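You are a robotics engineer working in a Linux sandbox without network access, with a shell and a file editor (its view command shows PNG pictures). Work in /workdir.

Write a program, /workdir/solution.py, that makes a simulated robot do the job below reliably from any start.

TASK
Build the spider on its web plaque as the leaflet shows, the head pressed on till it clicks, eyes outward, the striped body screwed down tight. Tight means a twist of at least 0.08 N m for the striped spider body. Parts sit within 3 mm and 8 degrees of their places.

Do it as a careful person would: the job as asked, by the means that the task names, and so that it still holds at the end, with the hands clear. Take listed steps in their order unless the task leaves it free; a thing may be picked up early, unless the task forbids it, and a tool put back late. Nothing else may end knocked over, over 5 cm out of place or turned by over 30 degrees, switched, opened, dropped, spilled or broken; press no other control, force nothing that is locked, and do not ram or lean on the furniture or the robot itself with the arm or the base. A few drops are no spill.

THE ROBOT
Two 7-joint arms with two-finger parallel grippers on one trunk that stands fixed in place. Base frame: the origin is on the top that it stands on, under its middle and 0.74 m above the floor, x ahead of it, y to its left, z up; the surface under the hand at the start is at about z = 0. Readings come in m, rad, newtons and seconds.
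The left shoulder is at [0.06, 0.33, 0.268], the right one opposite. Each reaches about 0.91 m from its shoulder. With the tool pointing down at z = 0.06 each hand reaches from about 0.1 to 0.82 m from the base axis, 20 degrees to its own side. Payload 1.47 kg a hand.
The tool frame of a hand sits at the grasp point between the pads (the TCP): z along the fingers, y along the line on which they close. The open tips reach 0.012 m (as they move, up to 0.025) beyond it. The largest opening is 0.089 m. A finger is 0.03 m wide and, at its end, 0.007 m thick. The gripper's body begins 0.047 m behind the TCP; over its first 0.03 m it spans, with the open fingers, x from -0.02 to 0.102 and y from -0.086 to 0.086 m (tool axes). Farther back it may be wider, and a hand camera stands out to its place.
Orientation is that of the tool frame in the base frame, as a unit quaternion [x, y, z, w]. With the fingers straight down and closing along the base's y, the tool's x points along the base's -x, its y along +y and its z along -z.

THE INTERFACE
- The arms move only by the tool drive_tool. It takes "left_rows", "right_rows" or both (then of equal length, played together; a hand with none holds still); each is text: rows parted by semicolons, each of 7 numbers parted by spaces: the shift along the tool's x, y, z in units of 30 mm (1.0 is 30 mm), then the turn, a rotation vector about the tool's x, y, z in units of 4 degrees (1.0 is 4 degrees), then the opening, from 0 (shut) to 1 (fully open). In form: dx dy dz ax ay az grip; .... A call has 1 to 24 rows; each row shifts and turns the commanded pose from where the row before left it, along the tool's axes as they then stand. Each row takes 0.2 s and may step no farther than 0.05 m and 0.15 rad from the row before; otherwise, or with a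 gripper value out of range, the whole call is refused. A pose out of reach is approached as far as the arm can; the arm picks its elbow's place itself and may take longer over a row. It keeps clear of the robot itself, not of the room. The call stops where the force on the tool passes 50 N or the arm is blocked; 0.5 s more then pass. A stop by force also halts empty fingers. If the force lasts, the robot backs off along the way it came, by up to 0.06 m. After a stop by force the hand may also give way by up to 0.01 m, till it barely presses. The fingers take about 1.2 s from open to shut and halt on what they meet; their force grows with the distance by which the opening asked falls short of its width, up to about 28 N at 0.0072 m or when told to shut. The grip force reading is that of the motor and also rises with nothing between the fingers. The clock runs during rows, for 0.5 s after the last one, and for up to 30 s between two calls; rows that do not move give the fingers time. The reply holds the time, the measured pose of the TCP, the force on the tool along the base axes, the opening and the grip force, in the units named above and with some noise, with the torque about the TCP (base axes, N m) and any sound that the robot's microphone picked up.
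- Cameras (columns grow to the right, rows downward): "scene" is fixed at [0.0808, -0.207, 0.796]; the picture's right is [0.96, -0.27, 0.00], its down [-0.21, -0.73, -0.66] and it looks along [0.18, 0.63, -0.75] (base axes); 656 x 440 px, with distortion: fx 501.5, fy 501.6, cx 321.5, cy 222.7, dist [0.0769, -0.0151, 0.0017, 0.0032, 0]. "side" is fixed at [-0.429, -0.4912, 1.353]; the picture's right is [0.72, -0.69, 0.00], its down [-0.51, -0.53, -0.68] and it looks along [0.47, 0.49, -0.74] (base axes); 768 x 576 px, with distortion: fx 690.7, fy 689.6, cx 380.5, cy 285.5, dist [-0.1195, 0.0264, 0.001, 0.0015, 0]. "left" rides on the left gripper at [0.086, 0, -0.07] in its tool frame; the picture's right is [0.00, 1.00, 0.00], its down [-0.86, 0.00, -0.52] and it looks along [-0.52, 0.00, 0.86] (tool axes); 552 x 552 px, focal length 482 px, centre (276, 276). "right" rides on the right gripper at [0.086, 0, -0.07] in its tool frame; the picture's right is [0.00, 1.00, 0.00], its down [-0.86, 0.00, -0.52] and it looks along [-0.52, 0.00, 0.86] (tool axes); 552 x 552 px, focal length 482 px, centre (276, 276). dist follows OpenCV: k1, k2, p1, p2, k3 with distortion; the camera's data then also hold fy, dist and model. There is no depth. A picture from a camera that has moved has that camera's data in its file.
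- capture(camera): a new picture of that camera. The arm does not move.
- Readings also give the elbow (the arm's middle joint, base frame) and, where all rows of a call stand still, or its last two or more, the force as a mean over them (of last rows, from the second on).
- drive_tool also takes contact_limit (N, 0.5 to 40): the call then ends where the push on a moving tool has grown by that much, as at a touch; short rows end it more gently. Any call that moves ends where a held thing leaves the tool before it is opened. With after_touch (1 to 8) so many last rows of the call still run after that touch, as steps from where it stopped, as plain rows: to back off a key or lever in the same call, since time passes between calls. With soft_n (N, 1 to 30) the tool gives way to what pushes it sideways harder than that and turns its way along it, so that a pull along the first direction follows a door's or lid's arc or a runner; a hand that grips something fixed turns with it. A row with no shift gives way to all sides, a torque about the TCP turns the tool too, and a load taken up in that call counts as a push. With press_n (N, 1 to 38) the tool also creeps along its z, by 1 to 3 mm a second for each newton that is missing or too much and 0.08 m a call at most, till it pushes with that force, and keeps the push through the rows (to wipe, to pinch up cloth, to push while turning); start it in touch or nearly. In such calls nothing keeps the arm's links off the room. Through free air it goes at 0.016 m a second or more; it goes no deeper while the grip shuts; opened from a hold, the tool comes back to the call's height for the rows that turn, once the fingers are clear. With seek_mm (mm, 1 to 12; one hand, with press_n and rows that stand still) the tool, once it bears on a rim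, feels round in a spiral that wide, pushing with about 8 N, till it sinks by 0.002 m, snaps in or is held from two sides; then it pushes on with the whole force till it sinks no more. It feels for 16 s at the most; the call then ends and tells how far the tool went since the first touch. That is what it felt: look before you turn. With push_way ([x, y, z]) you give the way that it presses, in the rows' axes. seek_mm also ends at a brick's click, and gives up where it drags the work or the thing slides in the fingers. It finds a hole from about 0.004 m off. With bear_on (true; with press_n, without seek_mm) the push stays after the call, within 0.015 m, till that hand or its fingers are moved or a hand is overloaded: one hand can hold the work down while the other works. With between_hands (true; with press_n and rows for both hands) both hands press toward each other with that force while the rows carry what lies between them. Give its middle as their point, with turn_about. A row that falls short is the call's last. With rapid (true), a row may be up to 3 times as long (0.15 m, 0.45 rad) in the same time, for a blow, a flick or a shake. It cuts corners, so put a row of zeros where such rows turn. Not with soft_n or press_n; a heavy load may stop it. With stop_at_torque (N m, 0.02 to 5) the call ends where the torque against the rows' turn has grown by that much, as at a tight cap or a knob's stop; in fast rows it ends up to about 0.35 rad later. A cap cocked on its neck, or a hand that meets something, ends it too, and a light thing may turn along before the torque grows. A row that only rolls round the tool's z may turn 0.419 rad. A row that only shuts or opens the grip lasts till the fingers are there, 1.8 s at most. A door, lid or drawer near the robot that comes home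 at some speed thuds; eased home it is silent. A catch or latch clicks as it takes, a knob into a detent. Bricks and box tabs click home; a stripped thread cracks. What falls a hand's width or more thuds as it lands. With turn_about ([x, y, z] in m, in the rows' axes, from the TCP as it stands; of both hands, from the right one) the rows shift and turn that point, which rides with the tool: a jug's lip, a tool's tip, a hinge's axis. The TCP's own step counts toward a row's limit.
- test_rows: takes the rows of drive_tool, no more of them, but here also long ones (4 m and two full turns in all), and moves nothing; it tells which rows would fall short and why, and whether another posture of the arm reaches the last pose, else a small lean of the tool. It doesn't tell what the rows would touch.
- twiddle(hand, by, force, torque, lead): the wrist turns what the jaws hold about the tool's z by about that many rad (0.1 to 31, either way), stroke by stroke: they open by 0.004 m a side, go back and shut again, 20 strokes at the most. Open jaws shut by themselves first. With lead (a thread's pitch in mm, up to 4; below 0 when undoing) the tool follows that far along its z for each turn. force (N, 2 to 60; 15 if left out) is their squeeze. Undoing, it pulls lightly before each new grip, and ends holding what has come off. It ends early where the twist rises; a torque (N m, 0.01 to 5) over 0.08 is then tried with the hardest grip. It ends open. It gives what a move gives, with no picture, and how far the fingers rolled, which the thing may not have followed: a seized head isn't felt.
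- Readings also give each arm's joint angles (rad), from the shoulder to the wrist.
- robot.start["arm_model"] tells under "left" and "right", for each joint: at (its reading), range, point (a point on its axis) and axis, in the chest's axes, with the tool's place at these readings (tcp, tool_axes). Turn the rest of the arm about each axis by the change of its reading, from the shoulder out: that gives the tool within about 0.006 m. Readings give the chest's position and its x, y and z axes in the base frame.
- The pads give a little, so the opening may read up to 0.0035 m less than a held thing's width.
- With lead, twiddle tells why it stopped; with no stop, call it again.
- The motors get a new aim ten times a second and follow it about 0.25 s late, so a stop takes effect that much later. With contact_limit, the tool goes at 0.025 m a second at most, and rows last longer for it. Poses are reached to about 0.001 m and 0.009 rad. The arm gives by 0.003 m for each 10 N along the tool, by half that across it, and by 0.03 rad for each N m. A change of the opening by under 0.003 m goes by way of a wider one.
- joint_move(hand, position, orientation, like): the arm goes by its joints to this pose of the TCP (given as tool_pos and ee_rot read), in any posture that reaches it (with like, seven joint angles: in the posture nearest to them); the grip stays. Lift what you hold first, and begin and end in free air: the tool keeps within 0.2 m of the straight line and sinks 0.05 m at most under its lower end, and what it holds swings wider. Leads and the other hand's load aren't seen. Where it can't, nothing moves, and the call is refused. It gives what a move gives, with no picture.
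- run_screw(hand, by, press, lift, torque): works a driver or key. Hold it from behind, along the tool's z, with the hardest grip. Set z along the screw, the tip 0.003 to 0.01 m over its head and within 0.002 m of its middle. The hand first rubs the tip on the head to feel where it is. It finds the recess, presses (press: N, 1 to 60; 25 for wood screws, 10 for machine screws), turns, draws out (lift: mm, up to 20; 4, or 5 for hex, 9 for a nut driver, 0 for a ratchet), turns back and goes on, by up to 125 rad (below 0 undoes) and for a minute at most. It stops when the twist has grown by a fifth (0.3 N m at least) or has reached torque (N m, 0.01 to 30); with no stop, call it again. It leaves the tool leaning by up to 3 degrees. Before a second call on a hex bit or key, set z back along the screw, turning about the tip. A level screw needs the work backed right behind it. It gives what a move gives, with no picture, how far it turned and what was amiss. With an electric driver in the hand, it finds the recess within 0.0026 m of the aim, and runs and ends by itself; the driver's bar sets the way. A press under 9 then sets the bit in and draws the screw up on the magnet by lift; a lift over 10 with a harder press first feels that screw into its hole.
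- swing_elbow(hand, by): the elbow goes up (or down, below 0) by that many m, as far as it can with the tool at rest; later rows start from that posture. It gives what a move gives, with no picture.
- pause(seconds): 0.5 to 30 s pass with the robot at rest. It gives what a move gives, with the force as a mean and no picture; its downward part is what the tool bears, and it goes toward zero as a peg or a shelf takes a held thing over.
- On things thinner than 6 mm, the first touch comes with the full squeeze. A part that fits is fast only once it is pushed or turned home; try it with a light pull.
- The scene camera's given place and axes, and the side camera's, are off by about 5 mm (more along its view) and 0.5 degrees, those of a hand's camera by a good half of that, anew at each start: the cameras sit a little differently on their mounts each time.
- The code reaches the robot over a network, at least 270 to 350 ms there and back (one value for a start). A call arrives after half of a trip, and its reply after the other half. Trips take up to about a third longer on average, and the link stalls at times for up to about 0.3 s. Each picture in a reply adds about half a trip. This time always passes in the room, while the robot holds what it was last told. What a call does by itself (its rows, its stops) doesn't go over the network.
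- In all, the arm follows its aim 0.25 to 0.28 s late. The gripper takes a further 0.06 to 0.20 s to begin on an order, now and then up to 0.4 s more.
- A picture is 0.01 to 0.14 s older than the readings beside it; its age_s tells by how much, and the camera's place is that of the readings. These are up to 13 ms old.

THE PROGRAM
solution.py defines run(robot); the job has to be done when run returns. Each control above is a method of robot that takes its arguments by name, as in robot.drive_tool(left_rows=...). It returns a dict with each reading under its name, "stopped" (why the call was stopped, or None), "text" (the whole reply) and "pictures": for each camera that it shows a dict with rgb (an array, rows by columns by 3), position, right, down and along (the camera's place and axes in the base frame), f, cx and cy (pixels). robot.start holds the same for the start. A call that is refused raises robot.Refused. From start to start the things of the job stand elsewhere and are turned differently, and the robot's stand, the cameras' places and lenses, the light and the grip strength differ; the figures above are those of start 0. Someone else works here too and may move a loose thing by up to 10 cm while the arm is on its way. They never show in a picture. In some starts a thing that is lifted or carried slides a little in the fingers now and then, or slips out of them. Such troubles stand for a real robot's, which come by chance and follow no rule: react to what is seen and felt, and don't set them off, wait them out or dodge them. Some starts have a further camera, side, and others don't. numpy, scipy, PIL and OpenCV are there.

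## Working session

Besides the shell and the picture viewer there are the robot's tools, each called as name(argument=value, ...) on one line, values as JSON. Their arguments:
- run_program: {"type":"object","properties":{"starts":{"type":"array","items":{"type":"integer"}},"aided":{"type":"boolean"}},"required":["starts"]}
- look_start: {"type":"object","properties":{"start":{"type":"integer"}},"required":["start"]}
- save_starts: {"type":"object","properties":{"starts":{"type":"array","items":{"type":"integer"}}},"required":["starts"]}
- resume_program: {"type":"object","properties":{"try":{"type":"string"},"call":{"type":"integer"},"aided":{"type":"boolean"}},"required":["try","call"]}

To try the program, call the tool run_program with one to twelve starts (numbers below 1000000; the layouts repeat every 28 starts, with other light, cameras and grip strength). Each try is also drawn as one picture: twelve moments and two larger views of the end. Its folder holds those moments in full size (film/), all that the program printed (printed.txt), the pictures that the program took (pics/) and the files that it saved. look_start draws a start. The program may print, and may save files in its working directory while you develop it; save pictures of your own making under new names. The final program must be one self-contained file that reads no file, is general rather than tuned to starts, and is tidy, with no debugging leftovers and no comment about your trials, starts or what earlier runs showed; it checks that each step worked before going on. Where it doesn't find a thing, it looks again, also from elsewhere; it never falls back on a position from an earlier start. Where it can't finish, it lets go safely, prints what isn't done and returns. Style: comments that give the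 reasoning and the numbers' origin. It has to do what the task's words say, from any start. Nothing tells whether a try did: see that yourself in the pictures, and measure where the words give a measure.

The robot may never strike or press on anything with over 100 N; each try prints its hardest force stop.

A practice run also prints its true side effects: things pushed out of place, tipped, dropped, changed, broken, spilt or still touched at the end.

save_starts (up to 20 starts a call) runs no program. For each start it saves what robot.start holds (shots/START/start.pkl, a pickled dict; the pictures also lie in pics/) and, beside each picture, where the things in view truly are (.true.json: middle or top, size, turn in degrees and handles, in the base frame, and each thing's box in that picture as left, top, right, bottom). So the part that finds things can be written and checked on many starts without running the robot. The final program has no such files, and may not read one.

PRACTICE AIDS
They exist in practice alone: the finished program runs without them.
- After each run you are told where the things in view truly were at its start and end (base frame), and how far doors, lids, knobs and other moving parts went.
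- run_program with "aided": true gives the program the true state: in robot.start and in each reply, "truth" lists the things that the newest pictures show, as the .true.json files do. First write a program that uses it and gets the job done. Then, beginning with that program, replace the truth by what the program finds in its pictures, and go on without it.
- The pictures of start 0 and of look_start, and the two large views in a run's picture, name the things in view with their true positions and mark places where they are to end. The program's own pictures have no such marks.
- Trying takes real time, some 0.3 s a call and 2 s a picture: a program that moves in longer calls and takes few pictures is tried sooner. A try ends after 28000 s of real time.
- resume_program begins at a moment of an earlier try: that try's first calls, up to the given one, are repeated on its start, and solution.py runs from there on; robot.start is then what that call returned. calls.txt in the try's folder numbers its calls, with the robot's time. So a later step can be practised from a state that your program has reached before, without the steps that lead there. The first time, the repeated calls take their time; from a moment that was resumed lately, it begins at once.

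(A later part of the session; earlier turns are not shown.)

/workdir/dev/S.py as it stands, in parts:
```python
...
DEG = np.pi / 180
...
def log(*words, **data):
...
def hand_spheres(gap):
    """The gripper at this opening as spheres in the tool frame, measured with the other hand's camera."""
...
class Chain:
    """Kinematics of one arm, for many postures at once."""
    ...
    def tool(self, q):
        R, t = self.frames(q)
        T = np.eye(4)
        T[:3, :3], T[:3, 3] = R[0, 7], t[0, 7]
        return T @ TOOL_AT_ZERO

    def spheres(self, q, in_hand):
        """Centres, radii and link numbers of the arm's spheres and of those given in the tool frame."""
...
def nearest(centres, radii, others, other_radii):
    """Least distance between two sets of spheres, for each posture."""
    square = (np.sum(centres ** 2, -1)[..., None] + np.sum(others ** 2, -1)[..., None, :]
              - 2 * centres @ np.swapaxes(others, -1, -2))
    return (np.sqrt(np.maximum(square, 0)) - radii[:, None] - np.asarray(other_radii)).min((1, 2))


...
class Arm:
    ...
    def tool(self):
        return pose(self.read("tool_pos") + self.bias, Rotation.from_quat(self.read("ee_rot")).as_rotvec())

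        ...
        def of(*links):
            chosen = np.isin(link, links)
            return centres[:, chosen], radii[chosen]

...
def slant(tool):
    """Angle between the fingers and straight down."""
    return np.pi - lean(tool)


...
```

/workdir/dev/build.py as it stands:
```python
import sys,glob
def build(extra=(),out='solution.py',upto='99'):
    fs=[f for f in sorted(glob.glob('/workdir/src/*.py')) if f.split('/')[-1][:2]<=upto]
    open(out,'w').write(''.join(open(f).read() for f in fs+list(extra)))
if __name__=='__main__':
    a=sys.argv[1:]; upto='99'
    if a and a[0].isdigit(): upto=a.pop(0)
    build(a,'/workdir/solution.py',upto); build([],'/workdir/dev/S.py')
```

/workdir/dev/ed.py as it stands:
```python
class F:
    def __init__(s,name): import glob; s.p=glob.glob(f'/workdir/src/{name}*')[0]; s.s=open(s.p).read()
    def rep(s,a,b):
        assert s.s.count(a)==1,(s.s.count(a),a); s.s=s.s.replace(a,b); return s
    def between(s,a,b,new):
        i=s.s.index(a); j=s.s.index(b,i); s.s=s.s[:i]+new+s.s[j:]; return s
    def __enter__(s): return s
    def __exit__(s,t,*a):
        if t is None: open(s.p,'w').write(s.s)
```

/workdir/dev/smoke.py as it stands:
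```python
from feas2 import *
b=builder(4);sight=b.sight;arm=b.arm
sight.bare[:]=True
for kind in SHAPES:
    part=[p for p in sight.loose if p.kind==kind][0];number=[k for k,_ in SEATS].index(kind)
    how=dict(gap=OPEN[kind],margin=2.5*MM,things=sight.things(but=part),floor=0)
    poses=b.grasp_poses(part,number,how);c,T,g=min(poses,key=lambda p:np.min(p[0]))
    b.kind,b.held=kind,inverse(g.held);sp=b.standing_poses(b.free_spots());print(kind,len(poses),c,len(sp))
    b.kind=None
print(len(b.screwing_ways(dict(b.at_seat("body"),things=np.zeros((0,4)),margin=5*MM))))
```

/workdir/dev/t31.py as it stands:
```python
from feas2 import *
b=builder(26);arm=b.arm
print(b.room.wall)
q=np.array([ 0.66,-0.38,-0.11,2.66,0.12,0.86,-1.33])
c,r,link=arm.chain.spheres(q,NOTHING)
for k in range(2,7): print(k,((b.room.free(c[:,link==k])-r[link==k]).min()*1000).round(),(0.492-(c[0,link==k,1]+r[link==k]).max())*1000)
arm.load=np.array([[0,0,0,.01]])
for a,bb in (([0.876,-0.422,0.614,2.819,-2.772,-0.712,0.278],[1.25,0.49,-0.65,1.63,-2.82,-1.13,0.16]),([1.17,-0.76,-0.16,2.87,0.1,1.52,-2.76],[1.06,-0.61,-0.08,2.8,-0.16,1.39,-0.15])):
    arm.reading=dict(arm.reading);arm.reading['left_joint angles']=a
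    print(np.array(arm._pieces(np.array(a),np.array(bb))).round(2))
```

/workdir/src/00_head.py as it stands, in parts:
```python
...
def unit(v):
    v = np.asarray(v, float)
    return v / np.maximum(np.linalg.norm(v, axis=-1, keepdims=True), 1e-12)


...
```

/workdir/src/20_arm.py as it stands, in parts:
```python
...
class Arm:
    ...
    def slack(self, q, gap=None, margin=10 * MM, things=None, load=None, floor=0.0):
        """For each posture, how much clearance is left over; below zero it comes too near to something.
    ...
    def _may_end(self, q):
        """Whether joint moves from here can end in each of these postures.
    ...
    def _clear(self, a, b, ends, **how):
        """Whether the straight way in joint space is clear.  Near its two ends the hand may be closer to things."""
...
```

```bash
cd /workdir; cat > dev/t33.py <<'E'
from S import *
import re,glob
ch=Chain('left');R=[]
for f in sorted(glob.glob('/workdir/runs/039*/log.txt')):
    for l in open(f):
        if ' stride ' in l:
            a,b,c_=[np.array(x.split(),float) for x in re.findall(r'\[([^\]]*)\]',l)[:3]]
            c,rad,link=ch.spheres(b,hand_spheres(0.03));of=lambda *k:(c[:,np.isin(link,k)],rad[np.isin(link,k)])
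            tilt=np.degrees(np.arccos(np.clip(ch.tool(a)[:3,2]@ch.tool(b)[:3,2],-1,1)))
            R.append((nearest(*of(7),*of(3,4,5))[0]*1e3,a[5]*b[5]<0,np.abs(a-b)[:6].max(),np.abs(b-c_).max(),b[5],tilt,slant(ch.tool(b))/DEG))
R=np.array(R,float)
print(R[np.argsort(R[:,0])[:6]].round(2))
print('flips',R[:,1].sum());print(R[R[:,1]>0].round(2))
print('len pct',np.percentile(R[:,2],[25,50,75,90,95,100]),'tilt',np.percentile(R[:,5],[50,75,90,95,100]),'slant',np.percentile(R[:,6],[50,75,90,95,99,100]))
E
python3 dev/t33.py; grep -B12 -A3 "no room to turn" runs/039_start313/log.txt | cut -c1-220
```

```text
[[33.24  0.    1.    0.05 -1.38 45.1  35.81]
 [36.31  1.    1.92  1.88 -1.35 71.81 87.01]
 [46.01  0.    0.28  0.04 -1.21 22.22 35.02]
 [47.28  0.    0.23  0.01 -1.16  0.22  0.45]
 [47.79  0.    0.43  0.03 -1.14 16.33 17.04]
 [47.79  0.    0.67  0.11 -1.14 18.17 24.48]]
flips 26.0
[[52.13  1.    1.01  0.06 -0.33 35.6  45.06]
 [52.13  1.    1.15  0.01  0.26 31.16 38.1 ]
 [52.13  1.    1.32  0.01  0.27 34.28 35.12]
 [52.13  1.    1.31  0.03 -0.77 53.15  0.33]
 [52.13  1.    1.66  0.02  0.83 53.99  5.99]
 [52.13  1.    0.74  0.04 -0.24 36.61 50.56]
 [52.13  1.    0.89  0.01  0.29 11.82 52.09]
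 [52.13  1.    1.42  0.06 -0.36 31.93 26.  ]
 [52.13  1.    1.72  0.04  0.48 35.66 28.27]
 [51.62  1.    1.48  0.02 -0.94 50.38  0.37]
 [52.13  1.    1.26  0.01  0.25 64.42 64.44]
 [52.13  1.    0.83  0.03 -0.4  36.25 41.65]
 [52.13  1.    0.95  0.02  0.36 31.75 44.51]
 [52.13  1.    1.02  0.03 -0.33 36.43 44.89]
 [52.13  1.    2.25  0.05  0.88 44.23  0.36]
 [52.13  1.    1.01  0.04 -0.33 36.01 45.06]
 [52.13  1.    2.24  0.05  0.88 44.49  0.36]
 [52.13  1.    1.68  0.05 -0.29 55.85 38.27]
 [52.13  1.    1.31  0.01  0.83 43.03  7.76]
 [51.75  1.    1.16  0.06 -0.93 26.14 39.32]
 [52.13  1.    2.1   0.04  0.56 33.27  7.51]
 [36.31  1.    1.92  1.88 -1.35 71.81 87.01]
 [52.13  1.    0.91  0.07 -0.39 22.59 39.5 ]
 [52.13  1.    1.97  0.01  0.83 45.58  6.27]
 [52.13  1.    1.36  0.05 -0.41 59.35 51.99]
 [52.13  1.    1.39  0.03  0.51 35.22 14.11]]
len pct [0.23  0.44  0.7   1.    1.251 2.25 ] tilt [10.787 19.771 34.254 44.254 71.813] slant [ 9.474 17.175 30.627 43.603 55.385 87.011]
  980    stride  room start/plan/way/end/realway 34 107 34 107 34 dq 0.01 [ 0.66 -0.56 -0.02  2.85  0.1   1.1   0.11] [ 0.09 -0.59  0.44  2.77 -0.96  0.25  0.02] [ 0.1  -0.59  0.44  2.77 -0.96  0.26  0.02]
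  983    stride  room start/plan/way/end/realway 107 213 107 211 107 dq 0.02 [ 0.1  -0.59  0.44  2.77 -0.96  0.26  0.02] [-0.7  -0.64  1.08  2.67 -2.44 -0.94 -0.12] [-0.68 -0.62  1.07  2.67 -2.45 -0.93 -0.11]
  985 [100] track [ 0.3 -1.3 -0.3  0.   0.   0.1] 0.94
  993 [101] track [ 0.2  0.2  0.3 -0.  -0.  -0. ] 0.904
 1021 stroke 3.9 0.0 0.013 [-1.6  2.5  8.8] [0.214 0.188 0.067] [-0.401 -0.12   1.075  2.637 -2.953 -0.571 -1.236]
 1036 [102] track [-0.2  0.9  0.1 -0.  -0.  -0.1] 0.864
 1061 stroke 4.2 0.0 0.02 [-0.5  0.8 10.8] [0.214 0.187 0.068] [-0.36  -0.115  1.038  2.635 -2.964 -0.571 -1.213]
 1076 [103] track [-0.3  0.2  0.1 -0.  -0.  -0. ] 0.876
 1104 stroke 4.5 0.0 -0.008 [-0.1  2.   9.2] [0.215 0.188 0.067] [-0.354 -0.096  1.031  2.634 -2.983 -0.567 -1.199]
 1118 [104] track [ 0.5  0.6 -0.2  0.   0.  -0.2] 0.901
 1146 stroke 4.2 0.0 0.022 [ 0.   3.8 10.4] [0.215 0.188 0.067] [-0.389 -0.108  1.065  2.634 -2.971 -0.567 -1.216]
 1153 [105] track [-0.1  0.6  0.1  0.  -0.  -0. ] 0.917
 1157 SETBACK there is no room to turn the hand
 1166    stride  room start/plan/way/end/realway 150 182 150 176 150 dq 0.04 [-0.25 -0.32  0.8   2.62 -2.79 -0.78 -1.47] [-0.49 -0.43  0.98  2.62 -2.65 -0.83 -1.94] [-0.45 -0.41  0.96  2.62 -2.68 -0.82 -1.91]
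 1168 [106] track [ 0.1  0.  -0.4 -0.   0.  -0. ] 0.94
 1178 [107] track [ 0.4 -0.4  0.3 -0.   0.  -0. ] 0.92
```

```bash
cd /workdir/dev; cat > e41.py <<'E'
from ed import F
with F('20') as f:
    f.rep('''            if not self._may_end(new) or self.slack(new, **how)[0] < 0 or not self._clear(branch[-1], new, ends, **how):
                continue
''','''            # The robot may not keep to a posture with the hand far from upright, so those are a last resort.
            if (slant(self.chain.tool(new)) > 1.1 + attempt / 1000 or not self._may_end(new)
                    or self.slack(new, **how)[0] < 0 or not self._clear(branch[-1], new, ends, **how)):
                continue
''')
    f.between('''        The tool may stray 0.2 m from the line''','''        cut = min(way[2:-2]''','''        The tool may stray 0.2 m from the line and sink 0.05 m.  What it holds has to tilt evenly from the one end's
        slant to the other's, to within about 10 degrees.  And the pieces are kept short, so that the arm stays near
        its planned way even if the robot picks another posture.
        """
        way = np.linspace(a, b, 13)
        tools = np.array([self.chain.tool(q) for q in way])
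        at, up = tools[:, :3, 3], tools[:, 2, :3]
        stray = np.linalg.norm(at - np.linspace(at[0], at[-1], 13), axis=1).max()
        sink = min(at[0, 2], at[-1, 2]) - at[:, 2].min()
        sway = np.linalg.norm(up - unit(np.linspace(up[0], up[-1], 13)), axis=1).max() if len(self.load) else 0
        short = np.abs(b - a)[:6].max() < 1.3 and tools[0, :3, 2] @ tools[-1, :3, 2] > np.cos(50 * DEG)
        if short and stray < 0.13 and sink < 0.035 and sway < 8 * DEG:
            return [b]
''')
E
python3 e41.py; cd ..; python3 dev/build.py; python3 dev/smoke.py; python3 dev/t31.py; grep -n "def slant" -A4 src/00_head.py; sed -n '/810 SLIPPED/,/ 960 /p' runs/039_start418/log.txt | grep -v stride | cut -c1-200 | head -50
```

```text
short 272 [0.081 4.399] 144
long 111 [2.551 7.986] 144
head 31 [4.987 9.297] 432
body 678 [0.34  5.074] 144
3
0.4880000000000008
2 73.0 77.33900960837065
3 37.0 40.61648911958765
4 5.0 8.707562801624713
5 176.0 179.51803824506896
6 211.0 219.53670575506618
[[ 1.06  0.03 -0.02  2.22 -2.8  -0.92  0.22]
 [ 1.25  0.49 -0.65  1.63 -2.82 -1.13  0.16]]
[[ 1.12 -0.68 -0.12  2.84 -0.03  1.46 -1.45]
 [ 1.06 -0.61 -0.08  2.8  -0.16  1.39 -0.15]]
  810 SLIPPED long [0.423 0.3   0.172]
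  820 [62] notice [('long', 0.89, 415, 306, 7), ('head', 0.31, 281, 181, 13)]
  829 [63] notice [('long', 0.86, 415, 306, 7)]
  840   reply 469.9 stopped (left hand): the arm was blocked (forearm on something outside); the commanded pose is now the measured one the left forearm leant on something, up to 56 N|hardest press of
  841   reply 471.2 None the left forearm leant on something, up to 14 N|hardest press of base, trunk or arm so far: 43 N|stops so far: 1 [ 0.328 -0.047  0.232] [ 0.1  0.3 -0.7] 0.03 [ 1.31 -0.3  -0.2
  841 SETBACK the arm met something on its way
  844   reply 474.7 None hardest press of base, trunk or arm so far: 43 N|stops so far: 1 [ 0.143 -0.026  0.146] [-0.3  0.2 -0.6] 0.03 [ 1.3  -0.18 -0.    2.48  0.09  0.92  0.72]
  848 [64] notice [('long', 0.94, 134, -22, 35), ('long', 0.35, 61, 20, 7)]
  867   reply 486.3 None hardest press of base, trunk or arm so far: 43 N|stops so far: 1 [ 0.146 -0.063  0.089] [-0.5  0.2 -0.4] 0.03 [ 1.39  0.43 -0.07  1.89  0.08  1.4   2.73]
  869 [65] fetch long [135.5   8.2   0.6   0.3   0.6 -93.1] slant 33.399 grasp [  45.4    0.    47.3   -0.  -150.    -0. ] q [ 1.389  0.429 -0.072  1.888  0.075  1.405  2.733] change [ 0.4 -0.1 -0.2 -
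  872   reply 489.9 None hardest press of base, trunk or arm so far: 43 N|stops so far: 1 [ 0.135 -0.038  0.047] [ 0.1 -0.2  0. ] 0.03 [ 1.39  0.43 -0.06  2.03  0.08  1.26  2.73]
  874   reply 491.6 None hardest press of base, trunk or arm so far: 43 N|stops so far: 1 [ 0.136 -0.037  0.047] [-0.3 -0.2  0.2] 0.013 [ 1.39  0.43 -0.06  2.03  0.09  1.26  2.73]
  874 shut 0.013 [ 0.9 -0.4  0.4  0.1  0.1 -0.4] [-0.3 -0.2  0.2]
  876   reply 493.3 None hardest press of base, trunk or arm so far: 43 N|stops so far: 1 [ 0.136 -0.036  0.098] [-0.1  0.4 -0.1] 0.013 [ 1.39  0.33 -0.06  2.01  0.08  1.38  2.74]
  878   reply 494.4 None hardest press of base, trunk or arm so far: 43 N|stops so far: 1 [ 0.136 -0.037  0.112] [ 0.2 -0.8  0.5] 0.013 [ 1.39  0.31 -0.06  2.    0.07  1.42  2.75]
  878 SETBACK it cannot be brought to its place when held so
  880   reply 496.1 stopped (left hand): the held thing left the tool; the commanded pose is now the measured one hardest press of base, trunk or arm so far: 43 N|stops so far: 1|stopped (left hand): 
  880 SLIPPED long [ 0.136 -0.038  0.113]
  882   reply 497.7 None hardest press of base, trunk or arm so far: 43 N|stops so far: 1 [ 0.136 -0.037  0.112] [-0.9  0.2 -0.1] 0.03 [ 1.39  0.31 -0.06  2.    0.07  1.42  2.75]
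  885   reply 499.9 None hardest press of base, trunk or arm so far: 43 N|stops so far: 1 [ 0.139 -0.044  0.205] [-0.6  0.7 -0.4] 0.03 [ 1.28 -0.15  0.14  2.25 -0.1   1.19  2.51]
  888 [66] notice [('long', 0.61, 96, -1, 7)]
  892   reply 504.8 None hardest press of base, trunk or arm so far: 43 N|stops so far: 1 [ 0.127 -0.001  0.164] [ 0.5 -0.8 -0.6] 0.03 [ 1.19 -0.28  0.02  2.53  0.33  1.03  1.02]
  893   reply 506.1 None hardest press of base, trunk or arm so far: 43 N|stops so far: 1 [ 0.128 -0.001  0.113] [-0.1  0.5  0.1] 0.03 [ 1.19 -0.18  0.03  2.59  0.37  0.87  0.96]
  898 [67] notice [('long', 0.76, 98, -2, 7)]
  906   reply 512.8 None hardest press of base, trunk or arm so far: 43 N|stops so far: 1 [ 0.129 -0.001  0.114] [ 0.6  0.2 -0.1] 0.026 [ 1.19 -0.18  0.03  2.59  0.37  0.87  0.96]
  909   reply 514.5 None hardest press of base, trunk or arm so far: 43 N|stops so far: 1 [ 0.128 -0.002  0.164] [ 0.1 -0.3  0.4] 0.026 [ 1.17 -0.29  0.04  2.53  0.33  1.03  1.02]
  913   reply 519.6 None hardest press of base, trunk or arm so far: 43 N|stops so far: 1 [0.142 0.    0.114] [-0.5  0.  -0.5] 0.026 [ 0.75  0.17  0.13  2.33  0.68  1.34 -2.6 ]
  914   reply 520.8 None hardest press of base, trunk or arm so far: 43 N|stops so far: 1 [0.142 0.001 0.064] [ 0.1  0.1 -0.4] 0.026 [ 0.75  0.3   0.15  2.33  0.7   1.23 -2.67]
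  916 [68] fetch long [ 58.2  22.3   5.  -70.7  60.1 -63.3] slant 51.682 grasp [  31.7  -21.6   49.1 -107.4  111.3   40.7] q [ 0.754  0.304  0.147  2.334  0.7    1.225 -2.667] change [-0.3  1.1  0.3  
  919   reply 524.2 None hardest press of base, trunk or arm so far: 43 N|stops so far: 1 [ 0.11  -0.002  0.03 ] [ 0.3  0.  -0.9] 0.026 [ 0.81  0.33  0.2   2.42  0.77  1.05 -2.7 ]
  921   reply 525.3 None hardest press of base, trunk or arm so far: 43 N|stops so far: 1 [ 0.109 -0.001  0.032] [-0.3 -0.5 -0.6] 0.026 [ 0.81  0.32  0.2   2.42  0.76  1.06 -2.68]
  922   reply 526.8 None hardest press of base, trunk or arm so far: 43 N|stops so far: 1 [ 0.109 -0.001  0.031] [0.  0.  0.6] 0.015 [ 0.81  0.32  0.2   2.42  0.76  1.06 -2.68]
  922 shut 0.015 [ 0.2 -0.3 -0.3 -0.3 -0.2 -0.1] [0.  0.  0.6]
  924   reply 527.8 None hardest press of base, trunk or arm so far: 43 N|stops so far: 1 [ 0.109 -0.002  0.044] [-0.2  0.2 -0.9] 0.015 [ 0.8   0.29  0.2   2.42  0.75  1.08 -2.66]
  926   reply 529.5 None hardest press of base, trunk or arm so far: 43 N|stops so far: 1 [ 0.148 -0.001  0.079] [ 0.6 -0.1 -1. ] 0.015 [ 0.75  0.24  0.16  2.34  0.66  1.22 -2.62]
  929   reply 531.6 None hardest press of base, trunk or arm so far: 43 N|stops so far: 1 [ 0.148 -0.001  0.179] [ 0.8  0.1 -0.3] 0.015 [ 0.72  0.02  0.16  2.29  0.64  1.46 -2.49]
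  932   reply 533.6 None hardest press of base, trunk or arm so far: 43 N|stops so far: 1 [ 0.185 -0.031  0.176] [ 0.3 -0.5 -0.4] 0.015 [ 0.72  0.12  0.15  2.16  0.61  1.43 -1.7 ]
  935   reply 535.5 None heard: thud|hardest press of base, trunk or arm so far: 43 N|stops so far: 1 [ 0.222 -0.06   0.169] [ 0.   0.1 -0.6] 0.0 [ 0.75  0.22  0.12  2.03  0.58  1.4  -0.93]
  935 SLIPPED long [ 0.222 -0.06   0.169]
  936   reply 537.2 None hardest press of base, trunk or arm so far: 43 N|stops so far: 1 [ 0.222 -0.06   0.169] [-0.5  1.1 -0.1] 0.03 [ 0.75  0.22  0.12  2.03  0.58  1.4  -0.93]
  940   reply 540.2 None hardest press of base, trunk or arm so far: 43 N|stops so far: 1 [ 0.203 -0.05   0.205] [-0.4 -0.3 -0.4] 0.03 [ 1.05 -0.12  0.07  2.23  0.2   1.13 -2.12]
  942 [69] notice [('long', 0.9, 147, -168, 7), ('body', 0.83, 397, -48, 20), ('long', 0.47, 398, -78, 7), ('long', 0.32, 350, -29, 36)]
  946   reply 544.0 None hardest press of base, trunk or arm so far: 43 N|stops so far: 1 [ 0.141 -0.159  0.117] [-0.1  0.3 -0.6] 0.03 [ 1.18  0.18  0.24  2.19 -0.13  0.69 -2.68]
  949 [70] notice [('long', 0.78, 147, -167, 7)]
  953   reply 547.5 None hardest press of base, trunk or arm so far: 43 N|stops so far: 1 [ 0.181 -0.18   0.08 ] [-0.5  0.1 -0.4] 0.03 [ 1.17  0.37  0.14  2.02  0.04  0.75 -2.38]
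  955 [71] fetch long [ 175.6 -130.8    4.    70.1  -58.4  -62. ] slant 4.557 grasp [ 50.6  24.7  11.   45.  -98.   98. ] q [ 1.173  0.374  0.145  2.016  0.044  0.747 -2.375] change [-0.1 -0.   0.1 -1
  958   reply 551.1 None hardest press of base, trunk or arm so far: 43 N|stops so far: 1 [ 0.176 -0.181  0.03 ] [ 0.4 -0.3 -0.1] 0.03 [ 1.16  0.48  0.16  2.03  0.04  0.64 -2.39]
  959   reply 552.2 None hardest press of base, trunk or arm so far: 43 N|stops so far: 1 [ 0.178 -0.182  0.031] [ 0.1  0.8 -0.1] 0.03 [ 1.16  0.48  0.16  2.03  0.04  0.64 -2.39]
  960   reply 553.3 None hardest press of base, trunk or arm so far: 43 N|stops so far: 1 [ 0.177 -0.183  0.03 ] [0.5 0.2 0.8] 0.03 [ 1.16  0.48  0.16  2.02  0.04  0.64 -2.38]
```

run_program(starts=[418,474,351,341,320,325,312,314,315,316,317,318])

```text
start 418: the program ran to its end; ended at 708 s after 317 calls; force stops 0; side effects: none; picture: runs/040_start418/film.png
truly, at the start (base frame, m): web plaque middle [0.283, 0.154, 0.02], turned -89.0 degrees; long spider leg middle [0.112, 0.124, 0.021], turned -176.0 degrees; long spider leg middle [0.424, 0.223, 0.021], turned 85.0 degrees; long spider leg middle [0.134, -0.021, 0.021], turned -93.0 degrees; long spider leg middle [0.399, 0.315, 0.021], turned 12.0 degrees; short spider leg middle [0.272, -0.089, 0.019], turned -14.0 degrees; short spider leg middle [0.137, -0.115, 0.019], turned 80.0 degrees; short spider leg middle [0.269, -0.028, 0.023], turned -179.0 degrees; short spider leg middle [0.143, 0.214, 0.019], turned -40.0 degrees; spider head middle [0.039, 0.175, 0.014], turned -170.0 degrees; striped spider body middle [0.397, -0.047, 0.021], turned -25.0 degrees; spider leaflet middle [0.556, 0.162, 0.133], turned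 -88.0 degrees; long leg holder middle [0.24, 0.334, 0.007], turned 90.0 degrees; flat skeleton foot middle [0.36, -0.22, 0.006], turned -93.0 degrees; upper arm bone middle [0.36, -0.275, 0.006], turned -97.0 degrees; short leg holder middle [0.24, -0.014, 0.007], turned -90.0 degrees
truly, at the end (base frame, m): web plaque middle [0.285, 0.151, 0.02], turned -89.0 degrees; long spider leg middle [0.331, 0.125, 0.029], turned -30.0 degrees; long spider leg middle [0.247, 0.115, 0.029], turned -137.0 degrees; long spider leg middle [0.331, 0.178, 0.029], turned 30.0 degrees; long spider leg middle [0.245, 0.185, 0.029], turned 139.0 degrees; short spider leg middle [0.275, 0.196, 0.027], turned 102.0 degrees; short spider leg middle [0.304, 0.193, 0.027], turned 66.0 degrees; short spider leg middle [0.305, 0.109, 0.027], turned -65.0 degrees; short spider leg middle [0.276, 0.105, 0.027], turned -102.0 degrees; spider head middle [0.237, 0.15, 0.022], turned -89.0 degrees; striped spider body middle [0.285, 0.151, 0.051], turned -54.0 degrees; short leg holder middle [0.24, -0.014, 0.007], turned -90.0 degrees; long leg holder middle [0.24, 0.334, 0.007], turned 90.0 degrees; spider leaflet middle [0.556, 0.162, 0.133], turned -88.0 degrees; flat skeleton hand middle [0.28, -0.275, 0.006], turned -96.0 degrees; coffin plaque middle [0.29, -0.41, 0.01], turned -90.0 degrees
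The spider is built.  Its body bore a twist of 0.34 N m.

start 474: the program ran to its end; ended at 635 s after 293 calls; force stops 0; side effects: none; picture: runs/040_start474/film.png
truly, at the start (base frame, m): web plaque middle [0.283, 0.154, 0.02], turned -89.0 degrees; long spider leg middle [0.112, 0.124, 0.021], turned -176.0 degrees; long spider leg middle [0.424, 0.223, 0.021], turned 85.0 degrees; long spider leg middle [0.134, -0.021, 0.021], turned -93.0 degrees; long spider leg middle [0.399, 0.315, 0.021], turned 12.0 degrees; short spider leg middle [0.272, -0.089, 0.019], turned -14.0 degrees; short spider leg middle [0.137, -0.115, 0.019], turned 80.0 degrees; short spider leg middle [0.269, -0.028, 0.023], turned -179.0 degrees; short spider leg middle [0.143, 0.214, 0.019], turned -40.0 degrees; spider head middle [0.039, 0.175, 0.014], turned -170.0 degrees; striped spider body middle [0.397, -0.047, 0.021], turned -25.0 degrees; spider leaflet middle [0.556, 0.162, 0.133], turned -88.0 degrees; long leg holder middle [0.24, 0.334, 0.007], turned 90.0 degrees; short leg holder middle [0.24, -0.014, 0.007], turned -90.0 degrees; flat skeleton foot middle [0.36, -0.22, 0.006], turned -93.0 degrees; shin bone middle [0.28, -0.22, 0.006], turned -76.0 degrees
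truly, at the end (base frame, m): web plaque middle [0.287, 0.151, 0.02], turned -90.0 degrees; long spider leg middle [0.333, 0.125, 0.029], turned -30.0 degrees; long spider leg middle [0.248, 0.115, 0.029], turned -137.0 degrees; long spider leg middle [0.333, 0.178, 0.029], turned 30.0 degrees; long spider leg middle [0.247, 0.186, 0.029], turned 139.0 degrees; short spider leg middle [0.277, 0.197, 0.027], turned 103.0 degrees; short spider leg middle [0.306, 0.193, 0.027], turned 66.0 degrees; short spider leg middle [0.306, 0.109, 0.027], turned -66.0 degrees; short spider leg middle [0.278, 0.105, 0.027], turned -101.0 degrees; spider head middle [0.239, 0.151, 0.022], turned -89.0 degrees; striped spider body middle [0.287, 0.151, 0.051], turned 96.0 degrees; short leg holder middle [0.24, -0.014, 0.007], turned -90.0 degrees; long leg holder middle [0.24, 0.334, 0.007], turned 90.0 degrees; spider leaflet middle [0.556, 0.162, 0.133], turned -88.0 degrees; flat skeleton hand middle [0.28, -0.275, 0.006], turned -96.0 degrees; coffin plaque middle [0.29, -0.41, 0.01], turned -90.0 degrees
The spider is built.  Its body bore a twist of 0.44 N m.

start 351: the program ran to its end; ended at 729 s after 351 calls; force stops 0; side effects: none; picture: runs/040_start351/film.png
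truly, at the start (base frame, m): web plaque middle [0.274, 0.263, 0.02], turned -94.0 degrees; long spider leg middle [0.08, 0.157, 0.021], turned -159.0 degrees; long spider leg middle [0.33, 0.491, 0.023], turned 98.0 degrees; long spider leg middle [0.07, 0.418, 0.021], turned -18.0 degrees; long spider leg middle [0.422, 0.492, 0.021], turned 88.0 degrees; short spider leg middle [0.247, -0.012, 0.019], turned 12.0 degrees; short spider leg middle [0.496, 0.037, 0.019], turned -26.0 degrees; short spider leg middle [0.331, -0.032, 0.019], turned -127.0 degrees; short spider leg middle [0.076, 0.221, 0.019], turned -38.0 degrees; spider head middle [0.414, 0.308, 0.014], turned -26.0 degrees; striped spider body middle [0.401, 0.111, 0.021], turned -131.0 degrees; long leg holder middle [0.255, 0.486, 0.007], turned 88.0 degrees; spider leaflet middle [0.565, 0.319, 0.133], turned -91.0 degrees; flat skeleton foot middle [0.36, -0.12, 0.006], turned -93.0 degrees; upper arm bone middle [0.36, -0.175, 0.006], turned -97.0 degrees; shin bone middle [0.28, -0.12, 0.006], turned -76.0 degrees
truly, at the end (base frame, m): web plaque middle [0.279, 0.264, 0.02], turned -94.0 degrees; long spider leg middle [0.323, 0.235, 0.029], turned -34.0 degrees; long spider leg middle [0.237, 0.231, 0.029], turned -143.0 degrees; long spider leg middle [0.327, 0.287, 0.029], turned 26.0 degrees; long spider leg middle [0.242, 0.302, 0.029], turned 135.0 degrees; short spider leg middle [0.295, 0.22, 0.027], turned -70.0 degrees; short spider leg middle [0.301, 0.305, 0.027], turned 62.0 degrees; short spider leg middle [0.273, 0.31, 0.027], turned 98.0 degrees; short spider leg middle [0.267, 0.219, 0.027], turned -106.0 degrees; spider head middle [0.231, 0.267, 0.022], turned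 -94.0 degrees; striped spider body middle [0.279, 0.264, 0.051], turned -105.0 degrees; long leg holder middle [0.255, 0.486, 0.007], turned 88.0 degrees; spider leaflet middle [0.565, 0.319, 0.133], turned -91.0 degrees; short leg holder middle [0.24, 0.086, 0.007], turned -90.0 degrees; coffin plaque middle [0.29, -0.31, 0.01], turned -90.0 degrees; skeleton leaflet middle [0.559, -0.36, 0.133], turned -90.0 degrees
The spider is built.  Its body bore a twist of 0.30 N m.

start 341: the program ran to its end; ended at 817 s after 356 calls; force stops 0; side effects: none; picture: runs/040_start341/film.png
truly, at the start (base frame, m): web plaque middle [0.213, 0.188, 0.02], turned 3.0 degrees; long spider leg middle [0.276, 0.329, 0.023], turned -122.0 degrees; long spider leg middle [0.346, 0.469, 0.021], turned -173.0 degrees; long spider leg middle [0.173, 0.469, 0.021], turned 132.0 degrees; long spider leg middle [0.469, 0.403, 0.021], turned -23.0 degrees; short spider leg middle [0.271, -0.11, 0.019], turned 92.0 degrees; short spider leg middle [0.391, -0.092, 0.019], turned -52.0 degrees; short spider leg middle [0.19, -0.022, 0.019], turned 174.0 degrees; short spider leg middle [0.386, 0.152, 0.019], turned 10.0 degrees; spider head middle [0.363, 0.231, 0.014], turned -168.0 degrees; striped spider body middle [0.408, -0.001, 0.021], turned -9.0 degrees; long leg holder middle [0.221, 0.363, 0.007], turned 95.0 degrees; short leg holder middle [0.29, 0.036, 0.007], turned -90.0 degrees; flat skeleton foot middle [0.41, -0.17, 0.006], turned -93.0 degrees; spider leaflet middle [0.625, 0.251, 0.133], turned -90.0 degrees; shin bone middle [0.33, -0.17, 0.006], turned -76.0 degrees
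truly, at the end (base frame, m): web plaque middle [0.215, 0.187, 0.02], turned 3.0 degrees; long spider leg middle [0.251, 0.15, 0.029], turned -45.0 degrees; long spider leg middle [0.181, 0.146, 0.029], turned -129.0 degrees; long spider leg middle [0.239, 0.234, 0.029], turned 63.0 degrees; long spider leg middle [0.186, 0.231, 0.029], turned 122.0 degrees; short spider leg middle [0.17, 0.175, 0.027], turned -165.0 degrees; short spider leg middle [0.171, 0.204, 0.027], turned 159.0 degrees; short spider leg middle [0.26, 0.179, 0.027], turned -9.0 degrees; short spider leg middle [0.257, 0.208, 0.027], turned 27.0 degrees; spider head middle [0.217, 0.139, 0.022], turned 4.0 degrees; striped spider body middle [0.215, 0.187, 0.051], turned 23.0 degrees; long leg holder middle [0.221, 0.363, 0.007], turned 95.0 degrees; short leg holder middle [0.29, 0.036, 0.007], turned -90.0 degrees; coffin plaque middle [0.34, -0.36, 0.01], turned -90.0 degrees; flat skeleton hand middle [0.33, -0.225, 0.006], turned -96.0 degrees; thigh bone middle [0.245, -0.225, 0.006], turned -103.0 degrees
Trying again, as the fingers missed it.
Trying again, as it cannot be brought to its place when held so.
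The spider is built.  Its body bore a twist of 0.40 N m.

start 320: the program ran to its end; ended at 701 s after 334 calls; force stops 0; side effects: none; picture: runs/040_start320/film.png
truly, at the start (base frame, m): web plaque middle [0.269, 0.368, 0.02], turned 16.0 degrees; long spider leg middle [0.103, 0.42, 0.021], turned -160.0 degrees; long spider leg middle [0.081, 0.54, 0.021], turned 123.0 degrees; long spider leg middle [0.282, 0.624, 0.023], turned 97.0 degrees; long spider leg middle [0.334, 0.544, 0.023], turned 105.0 degrees; short spider leg middle [0.358, 0.123, 0.019], turned 167.0 degrees; short spider leg middle [0.237, 0.084, 0.019], turned -118.0 degrees; short spider leg middle [0.407, 0.178, 0.019], turned -105.0 degrees; short spider leg middle [0.429, 0.452, 0.019], turned -75.0 degrees; spider head middle [0.407, 0.522, 0.014], turned 157.0 degrees; striped spider body middle [0.086, 0.227, 0.021], turned -139.0 degrees; long leg holder middle [0.258, 0.558, 0.007], turned 72.0 degrees; flat skeleton foot middle [0.36, -0.02, 0.006], turned -93.0 degrees; upper arm bone middle [0.36, -0.075, 0.006], turned -97.0 degrees; skeleton leaflet middle [0.559, -0.26, 0.133], turned -90.0 degrees; shin bone middle [0.28, -0.02, 0.006], turned -76.0 degrees
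truly, at the end (base frame, m): web plaque middle [0.271, 0.367, 0.02], turned 17.0 degrees; long spider leg middle [0.316, 0.34, 0.029], turned -31.0 degrees; long spider leg middle [0.232, 0.403, 0.029], turned 136.0 degrees; long spider leg middle [0.249, 0.319, 0.029], turned -114.0 degrees; long spider leg middle [0.283, 0.418, 0.029], turned 77.0 degrees; short spider leg middle [0.23, 0.344, 0.027], turned -151.0 degrees; short spider leg middle [0.225, 0.372, 0.027], turned 173.0 degrees; short spider leg middle [0.317, 0.371, 0.027], turned 5.0 degrees; short spider leg middle [0.306, 0.397, 0.027], turned 41.0 degrees; spider head middle [0.284, 0.321, 0.022], turned 17.0 degrees; striped spider body middle [0.271, 0.367, 0.051], turned -92.0 degrees; short leg holder middle [0.24, 0.186, 0.007], turned -90.0 degrees; long leg holder middle [0.258, 0.558, 0.007], turned 72.0 degrees; spider leaflet middle [0.564, 0.359, 0.133], turned -92.0 degrees; coffin plaque middle [0.29, -0.21, 0.01], turned -90.0 degrees; skeleton leaflet middle [0.559, -0.26, 0.133], turned -90.0 degrees
The spider is built.  Its body bore a twist of 0.42 N m.

start 325: the program ran to its end; ended at 636 s after 290 calls; force stops 0; side effects: none; picture: runs/040_start325/film.png
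truly, at the start (base frame, m): web plaque middle [0.227, 0.502, 0.02], turned -90.0 degrees; long spider leg middle [0.374, 0.519, 0.021], turned 62.0 degrees; long spider leg middle [0.374, 0.755, 0.021], turned 27.0 degrees; long spider leg middle [0.209, 0.757, 0.023], turned 94.0 degrees; long spider leg middle [0.091, 0.555, 0.021], turned -96.0 degrees; short spider leg middle [0.326, 0.355, 0.019], turned -151.0 degrees; short spider leg middle [0.032, 0.518, 0.019], turned 162.0 degrees; short spider leg middle [0.037, 0.625, 0.019], turned 133.0 degrees; short spider leg middle [0.322, 0.192, 0.019], turned -148.0 degrees; spider head middle [0.374, 0.686, 0.014], turned 108.0 degrees; striped spider body middle [0.364, 0.439, 0.021], turned 91.0 degrees; skeleton leaflet middle [0.509, -0.11, 0.133], turned -90.0 degrees; long leg holder middle [0.176, 0.729, 0.007], turned 84.0 degrees; upper arm bone middle [0.31, 0.075, 0.006], turned -97.0 degrees; flat skeleton foot middle [0.31, 0.13, 0.006], turned -93.0 degrees; coffin plaque middle [0.24, -0.06, 0.01], turned -90.0 degrees
truly, at the end (base frame, m): web plaque middle [0.23, 0.505, 0.02], turned -90.0 degrees; long spider leg middle [0.19, 0.47, 0.029], turned -138.0 degrees; long spider leg middle [0.276, 0.532, 0.029], turned 29.0 degrees; long spider leg middle [0.191, 0.541, 0.029], turned 137.0 degrees; long spider leg middle [0.276, 0.479, 0.029], turned -30.0 degrees; short spider leg middle [0.249, 0.462, 0.027], turned -67.0 degrees; short spider leg middle [0.22, 0.46, 0.027], turned -102.0 degrees; short spider leg middle [0.221, 0.551, 0.027], turned 101.0 degrees; short spider leg middle [0.249, 0.548, 0.027], turned 66.0 degrees; spider head middle [0.182, 0.506, 0.022], turned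 -90.0 degrees; striped spider body middle [0.23, 0.505, 0.051], turned 61.0 degrees; short leg holder middle [0.19, 0.336, 0.007], turned -90.0 degrees; spider leaflet middle [0.518, 0.537, 0.133], turned -90.0 degrees; long leg holder middle [0.176, 0.729, 0.007], turned 84.0 degrees; skeleton leaflet middle [0.509, -0.11, 0.133], turned -90.0 degrees; shin bone middle [0.23, 0.13, 0.006], turned -76.0 degrees
The spider is built.  Its body bore a twist of 0.29 N m.

start 312: the program ran to its end; ended at 689 s after 307 calls; force stops 0; side effects: none; picture: runs/040_start312/film.png
truly, at the start (base frame, m): web plaque middle [0.332, 0.215, 0.02], turned -91.0 degrees; long spider leg middle [0.184, 0.367, 0.021], turned -94.0 degrees; long spider leg middle [0.148, 0.205, 0.021], turned 146.0 degrees; long spider leg middle [0.462, 0.432, 0.021], turned 31.0 degrees; long spider leg middle [0.288, 0.419, 0.023], turned 159.0 degrees; short spider leg middle [0.184, -0.006, 0.021], turned -73.0 degrees; short spider leg middle [0.421, -0.053, 0.019], turned 105.0 degrees; short spider leg middle [0.163, 0.129, 0.019], turned -102.0 degrees; short spider leg middle [0.475, 0.223, 0.019], turned 0.0 degrees; spider head middle [0.272, 0.487, 0.014], turned 151.0 degrees; striped spider body middle [0.461, 0.023, 0.021], turned 166.0 degrees; long leg holder middle [0.307, 0.378, 0.007], turned 90.0 degrees; short leg holder middle [0.259, -0.001, 0.007], turned -92.0 degrees; flat skeleton foot middle [0.41, -0.17, 0.006], turned -93.0 degrees; shin bone middle [0.33, -0.17, 0.006], turned -76.0 degrees; spider leaflet middle [0.62, 0.292, 0.133], turned -88.0 degrees
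truly, at the end (base frame, m): web plaque middle [0.338, 0.215, 0.02], turned -91.0 degrees; long spider leg middle [0.385, 0.24, 0.029], turned 29.0 degrees; long spider leg middle [0.384, 0.188, 0.029], turned -30.0 degrees; long spider leg middle [0.3, 0.251, 0.029], turned 136.0 degrees; long spider leg middle [0.298, 0.18, 0.029], turned -139.0 degrees; short spider leg middle [0.358, 0.257, 0.027], turned 65.0 degrees; short spider leg middle [0.329, 0.261, 0.027], turned 100.0 degrees; short spider leg middle [0.329, 0.17, 0.027], turned -101.0 degrees; short spider leg middle [0.357, 0.173, 0.027], turned -64.0 degrees; spider head middle [0.29, 0.215, 0.022], turned -91.0 degrees; striped spider body middle [0.338, 0.215, 0.051], turned -105.0 degrees; long leg holder middle [0.307, 0.378, 0.007], turned 90.0 degrees; short leg holder middle [0.259, -0.001, 0.007], turned -92.0 degrees; spider leaflet middle [0.62, 0.292, 0.133], turned -88.0 degrees; coffin plaque middle [0.34, -0.36, 0.01], turned -90.0 degrees; flat skeleton hand middle [0.33, -0.225, 0.006], turned -96.0 degrees
The spider is built.  Its body bore a twist of 0.37 N m.

start 314: the program ran to its end; ended at 616 s after 291 calls; force stops 0; side effects: none; picture: runs/040_start314/film.png
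truly, at the start (base frame, m): web plaque middle [0.34, 0.279, 0.02], turned -2.0 degrees; long spider leg middle [0.154, 0.394, 0.021], turned -143.0 degrees; long spider leg middle [0.116, 0.065, 0.021], turned -122.0 degrees; long spider leg middle [0.443, 0.46, 0.021], turned -121.0 degrees; long spider leg middle [0.359, 0.154, 0.021], turned 171.0 degrees; short spider leg middle [0.478, 0.161, 0.019], turned -111.0 degrees; short spider leg middle [0.429, 0.066, 0.019], turned 83.0 degrees; short spider leg middle [0.145, 0.233, 0.019], turned 88.0 degrees; short spider leg middle [0.198, 0.214, 0.019], turned 69.0 degrees; spider head middle [0.372, 0.517, 0.014], turned -160.0 degrees; striped spider body middle [0.523, 0.046, 0.021], turned -44.0 degrees; short leg holder middle [0.29, 0.086, 0.007], turned -90.0 degrees; spider leaflet middle [0.61, 0.338, 0.133], turned -88.0 degrees; shin bone middle [0.33, -0.12, 0.006], turned -76.0 degrees; long leg holder middle [0.29, 0.434, 0.007], turned 90.0 degrees; flat skeleton hand middle [0.33, -0.175, 0.006], turned -96.0 degrees
truly, at the end (base frame, m): web plaque middle [0.346, 0.276, 0.02], turned -3.0 degrees; long spider leg middle [0.309, 0.239, 0.029], turned -135.0 degrees; long spider leg middle [0.323, 0.323, 0.029], turned 117.0 degrees; long spider leg middle [0.375, 0.321, 0.029], turned 57.0 degrees; long spider leg middle [0.38, 0.236, 0.029], turned -51.0 degrees; short spider leg middle [0.39, 0.293, 0.027], turned 20.0 degrees; short spider leg middle [0.301, 0.269, 0.027], turned -171.0 degrees; short spider leg middle [0.305, 0.298, 0.027], turned 153.0 degrees; short spider leg middle [0.391, 0.265, 0.027], turned -14.0 degrees; spider head middle [0.344, 0.228, 0.022], turned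 -3.0 degrees; striped spider body middle [0.346, 0.276, 0.051], turned -17.0 degrees; long leg holder middle [0.29, 0.434, 0.007], turned 90.0 degrees; short leg holder middle [0.29, 0.086, 0.007], turned -90.0 degrees; spider leaflet middle [0.61, 0.338, 0.133], turned -88.0 degrees; coffin plaque middle [0.34, -0.31, 0.01], turned -90.0 degrees; flat skeleton hand middle [0.33, -0.175, 0.006], turned -96.0 degrees
The spider is built.  Its body bore a twist of 0.38 N m.

start 315: the program ran to its end; ended at 680 s after 312 calls; force stops 0; side effects: none; picture: runs/040_start315/film.png
truly, at the start (base frame, m): web plaque middle [0.323, 0.299, 0.02], turned -77.0 degrees; long spider leg middle [0.528, 0.562, 0.021], turned 85.0 degrees; long spider leg middle [0.313, 0.502, 0.023], turned 71.0 degrees; long spider leg middle [0.095, 0.483, 0.021], turned 169.0 degrees; long spider leg middle [0.456, 0.306, 0.021], turned 91.0 degrees; short spider leg middle [0.139, 0.224, 0.019], turned 160.0 degrees; short spider leg middle [0.463, 0.453, 0.019], turned 136.0 degrees; short spider leg middle [0.12, 0.052, 0.019], turned 124.0 degrees; short spider leg middle [0.384, 0.024, 0.019], turned 81.0 degrees; spider head middle [0.407, 0.507, 0.014], turned 172.0 degrees; striped spider body middle [0.433, 0.125, 0.021], turned 81.0 degrees; flat skeleton foot middle [0.41, -0.07, 0.006], turned -93.0 degrees; long leg holder middle [0.294, 0.476, 0.007], turned 90.0 degrees; upper arm bone middle [0.41, -0.125, 0.006], turned -97.0 degrees; shin bone middle [0.33, -0.07, 0.006], turned -76.0 degrees; flat skeleton hand middle [0.33, -0.125, 0.006], turned -96.0 degrees
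truly, at the end (base frame, m): web plaque middle [0.328, 0.3, 0.02], turned -78.0 degrees; long spider leg middle [0.283, 0.327, 0.029], turned 149.0 degrees; long spider leg middle [0.378, 0.284, 0.029], turned -18.0 degrees; long spider leg middle [0.367, 0.336, 0.029], turned 42.0 degrees; long spider leg middle [0.297, 0.258, 0.029], turned -126.0 degrees; short spider leg middle [0.328, 0.254, 0.027], turned -90.0 degrees; short spider leg middle [0.31, 0.343, 0.027], turned 114.0 degrees; short spider leg middle [0.338, 0.346, 0.027], turned 77.0 degrees; short spider leg middle [0.356, 0.263, 0.027], turned -54.0 degrees; spider head middle [0.281, 0.29, 0.022], turned -78.0 degrees; striped spider body middle [0.328, 0.3, 0.051], turned 33.0 degrees; short leg holder middle [0.29, 0.136, 0.007], turned -90.0 degrees; long leg holder middle [0.294, 0.476, 0.007], turned 90.0 degrees; spider leaflet middle [0.622, 0.288, 0.133], turned -90.0 degrees; coffin plaque middle [0.34, -0.26, 0.01], turned -90.0 degrees; shin bone middle [0.33, -0.07, 0.006], turned -76.0 degrees
Trying again, as it is not where it was.
The spider is built.  Its body bore a twist of 0.59 N m.

start 316: the program ran to its end; ended at 646 s after 296 calls; force stops 0; side effects: none; picture: runs/040_start316/film.png
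truly, at the start (base frame, m): web plaque middle [0.32, 0.502, 0.02], turned -93.0 degrees; long spider leg middle [0.163, 0.57, 0.021], turned 7.0 degrees; long spider leg middle [0.411, 0.786, 0.021], turned 170.0 degrees; long spider leg middle [0.447, 0.384, 0.021], turned -98.0 degrees; long spider leg middle [0.058, 0.631, 0.021], turned -23.0 degrees; short spider leg middle [0.145, 0.476, 0.019], turned 143.0 degrees; short spider leg middle [0.461, 0.624, 0.019], turned 145.0 degrees; short spider leg middle [0.457, 0.251, 0.019], turned 175.0 degrees; short spider leg middle [0.061, 0.507, 0.019], turned 85.0 degrees; spider head middle [0.464, 0.565, 0.014], turned -73.0 degrees; striped spider body middle [0.358, 0.198, 0.021], turned -167.0 degrees; skeleton leaflet middle [0.609, -0.11, 0.133], turned -90.0 degrees; upper arm bone middle [0.41, 0.075, 0.006], turned -97.0 degrees; flat skeleton foot middle [0.41, 0.13, 0.006], turned -93.0 degrees; coffin plaque middle [0.34, -0.06, 0.01], turned -90.0 degrees; flat skeleton hand middle [0.33, 0.075, 0.006], turned -96.0 degrees
truly, at the end (base frame, m): web plaque middle [0.323, 0.506, 0.02], turned -94.0 degrees; long spider leg middle [0.282, 0.472, 0.029], turned -142.0 degrees; long spider leg middle [0.286, 0.544, 0.029], turned 135.0 degrees; long spider leg middle [0.368, 0.477, 0.029], turned -34.0 degrees; long spider leg middle [0.371, 0.529, 0.029], turned 26.0 degrees; short spider leg middle [0.311, 0.461, 0.027], turned -106.0 degrees; short spider leg middle [0.34, 0.462, 0.027], turned -70.0 degrees; short spider leg middle [0.317, 0.552, 0.027], turned 98.0 degrees; short spider leg middle [0.345, 0.547, 0.027], turned 62.0 degrees; spider head middle [0.275, 0.509, 0.022],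 turned -94.0 degrees; striped spider body middle [0.323, 0.506, 0.051], turned -110.0 degrees; short leg holder middle [0.29, 0.336, 0.007], turned -90.0 degrees; long leg holder middle [0.29, 0.684, 0.007], turned 90.0 degrees; spider leaflet middle [0.607, 0.546, 0.133], turned -89.0 degrees; shin bone middle [0.33, 0.13, 0.006], turned -76.0 degrees; flat skeleton foot middle [0.41, 0.13, 0.006], turned -93.0 degrees
The spider is built.  Its body bore a twist of 0.41 N m.

start 317: the program ran to its end; ended at 693 s after 319 calls; force stops 0; side effects: none; picture: runs/040_start317/film.png
truly, at the start (base frame, m): web plaque middle [0.326, 0.288, 0.02], turned -89.0 degrees; long spider leg middle [0.47, 0.5, 0.021], turned -71.0 degrees; long spider leg middle [0.317, 0.473, 0.025], turned 65.0 degrees; long spider leg middle [0.159, 0.478, 0.021], turned 156.0 degrees; long spider leg middle [0.151, 0.246, 0.021], turned 48.0 degrees; short spider leg middle [0.318, 0.13, 0.023], turned 90.0 degrees; short spider leg middle [0.156, 0.175, 0.019], turned -132.0 degrees; short spider leg middle [0.476, 0.381, 0.019], turned 73.0 degrees; short spider leg middle [0.181, 0.357, 0.019], turned 60.0 degrees; striped spider body middle [0.491, 0.028, 0.021], turned 0.0 degrees; long leg holder middle [0.334, 0.465, 0.007], turned 65.0 degrees; flat skeleton foot middle [0.41, -0.07, 0.006], turned -93.0 degrees; spider leaflet middle [0.62, 0.302, 0.133], turned -89.0 degrees; upper arm bone middle [0.41, -0.125, 0.006], turned -97.0 degrees; shin bone middle [0.33, -0.07, 0.006], turned -76.0 degrees; flat skeleton hand middle [0.33, -0.125, 0.006], turned -96.0 degrees
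truly, at the end (base frame, m): web plaque middle [0.331, 0.291, 0.02], turned -89.0 degrees; long spider leg middle [0.291, 0.326, 0.029], turned 139.0 degrees; long spider leg middle [0.291, 0.255, 0.029], turned -137.0 degrees; long spider leg middle [0.376, 0.318, 0.029], turned 31.0 degrees; long spider leg middle [0.377, 0.265, 0.029], turned -29.0 degrees; short spider leg middle [0.35, 0.249, 0.027], turned -65.0 degrees; short spider leg middle [0.349, 0.334, 0.027], turned 66.0 degrees; short spider leg middle [0.321, 0.337, 0.027], turned 102.0 degrees; short spider leg middle [0.322, 0.246, 0.027], turned -101.0 degrees; spider head middle [0.283, 0.291, 0.022], turned -89.0 degrees; striped spider body middle [0.331, 0.291, 0.051], turned 91.0 degrees; short leg holder middle [0.29, 0.136, 0.007], turned -90.0 degrees; long leg holder middle [0.333, 0.465, 0.007], turned 65.0 degrees; spider leaflet middle [0.62, 0.302, 0.133], turned -89.0 degrees; coffin plaque middle [0.34, -0.26, 0.01], turned -90.0 degrees; shin bone middle [0.33, -0.07, 0.006], turned -76.0 degrees
The spider is built.  Its body bore a twist of 0.31 N m.

start 318: the program ran to its end; ended at 671 s after 316 calls; force stops 0; side effects: none; picture: runs/040_start318/film.png
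truly, at the start (base frame, m): web plaque middle [0.324, 0.188, 0.02], turned -90.0 degrees; long spider leg middle [0.474, 0.465, 0.021], turned -65.0 degrees; long spider leg middle [0.169, 0.347, 0.021], turned 144.0 degrees; long spider leg middle [0.253, 0.386, 0.023], turned 103.0 degrees; long spider leg middle [0.145, 0.148, 0.021], turned 47.0 degrees; short spider leg middle [0.47, 0.194, 0.019], turned 105.0 degrees; short spider leg middle [0.399, 0.067, 0.019], turned -166.0 degrees; short spider leg middle [0.136, 0.229, 0.019], turned -164.0 degrees; short spider leg middle [0.164, -0.054, 0.021], turned -90.0 degrees; spider head middle [0.478, 0.333, 0.014], turned 176.0 degrees; striped spider body middle [0.428, -0.048, 0.021], turned 92.0 degrees; spider leaflet middle [0.624, 0.225, 0.133], turned -89.0 degrees; flat skeleton foot middle [0.41, -0.17, 0.006], turned -93.0 degrees; upper arm bone middle [0.41, -0.225, 0.006], turned -97.0 degrees; shin bone middle [0.33, -0.17, 0.006], turned -76.0 degrees; long leg holder middle [0.313, 0.371, 0.007], turned 101.0 degrees
truly, at the end (base frame, m): web plaque middle [0.328, 0.187, 0.02], turned -90.0 degrees; long spider leg middle [0.289, 0.223, 0.029], turned 138.0 degrees; long spider leg middle [0.29, 0.152, 0.029], turned -137.0 degrees; long spider leg middle [0.374, 0.214, 0.029], turned 30.0 degrees; long spider leg middle [0.375, 0.161, 0.029], turned -30.0 degrees; short spider leg middle [0.319, 0.232, 0.027], turned 102.0 degrees; short spider leg middle [0.348, 0.145, 0.027], turned -66.0 degrees; short spider leg middle [0.319, 0.142, 0.027], turned -102.0 degrees; short spider leg middle [0.348, 0.23, 0.027], turned 66.0 degrees; spider head middle [0.28, 0.187, 0.022], turned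 -91.0 degrees; striped spider body middle [0.328, 0.187, 0.051], turned 25.0 degrees; long leg holder middle [0.313, 0.371, 0.007], turned 101.0 degrees; short leg holder middle [0.216, 0.013, 0.007], turned -75.0 degrees; spider leaflet middle [0.624, 0.225, 0.133], turned -89.0 degrees; coffin plaque middle [0.34, -0.36, 0.01], turned -90.0 degrees; flat skeleton hand middle [0.33, -0.225, 0.006], turned -96.0 degrees
Trying again, as it is not where it was.
The spider is built.  Its body bore a twist of 0.23 N m.
```

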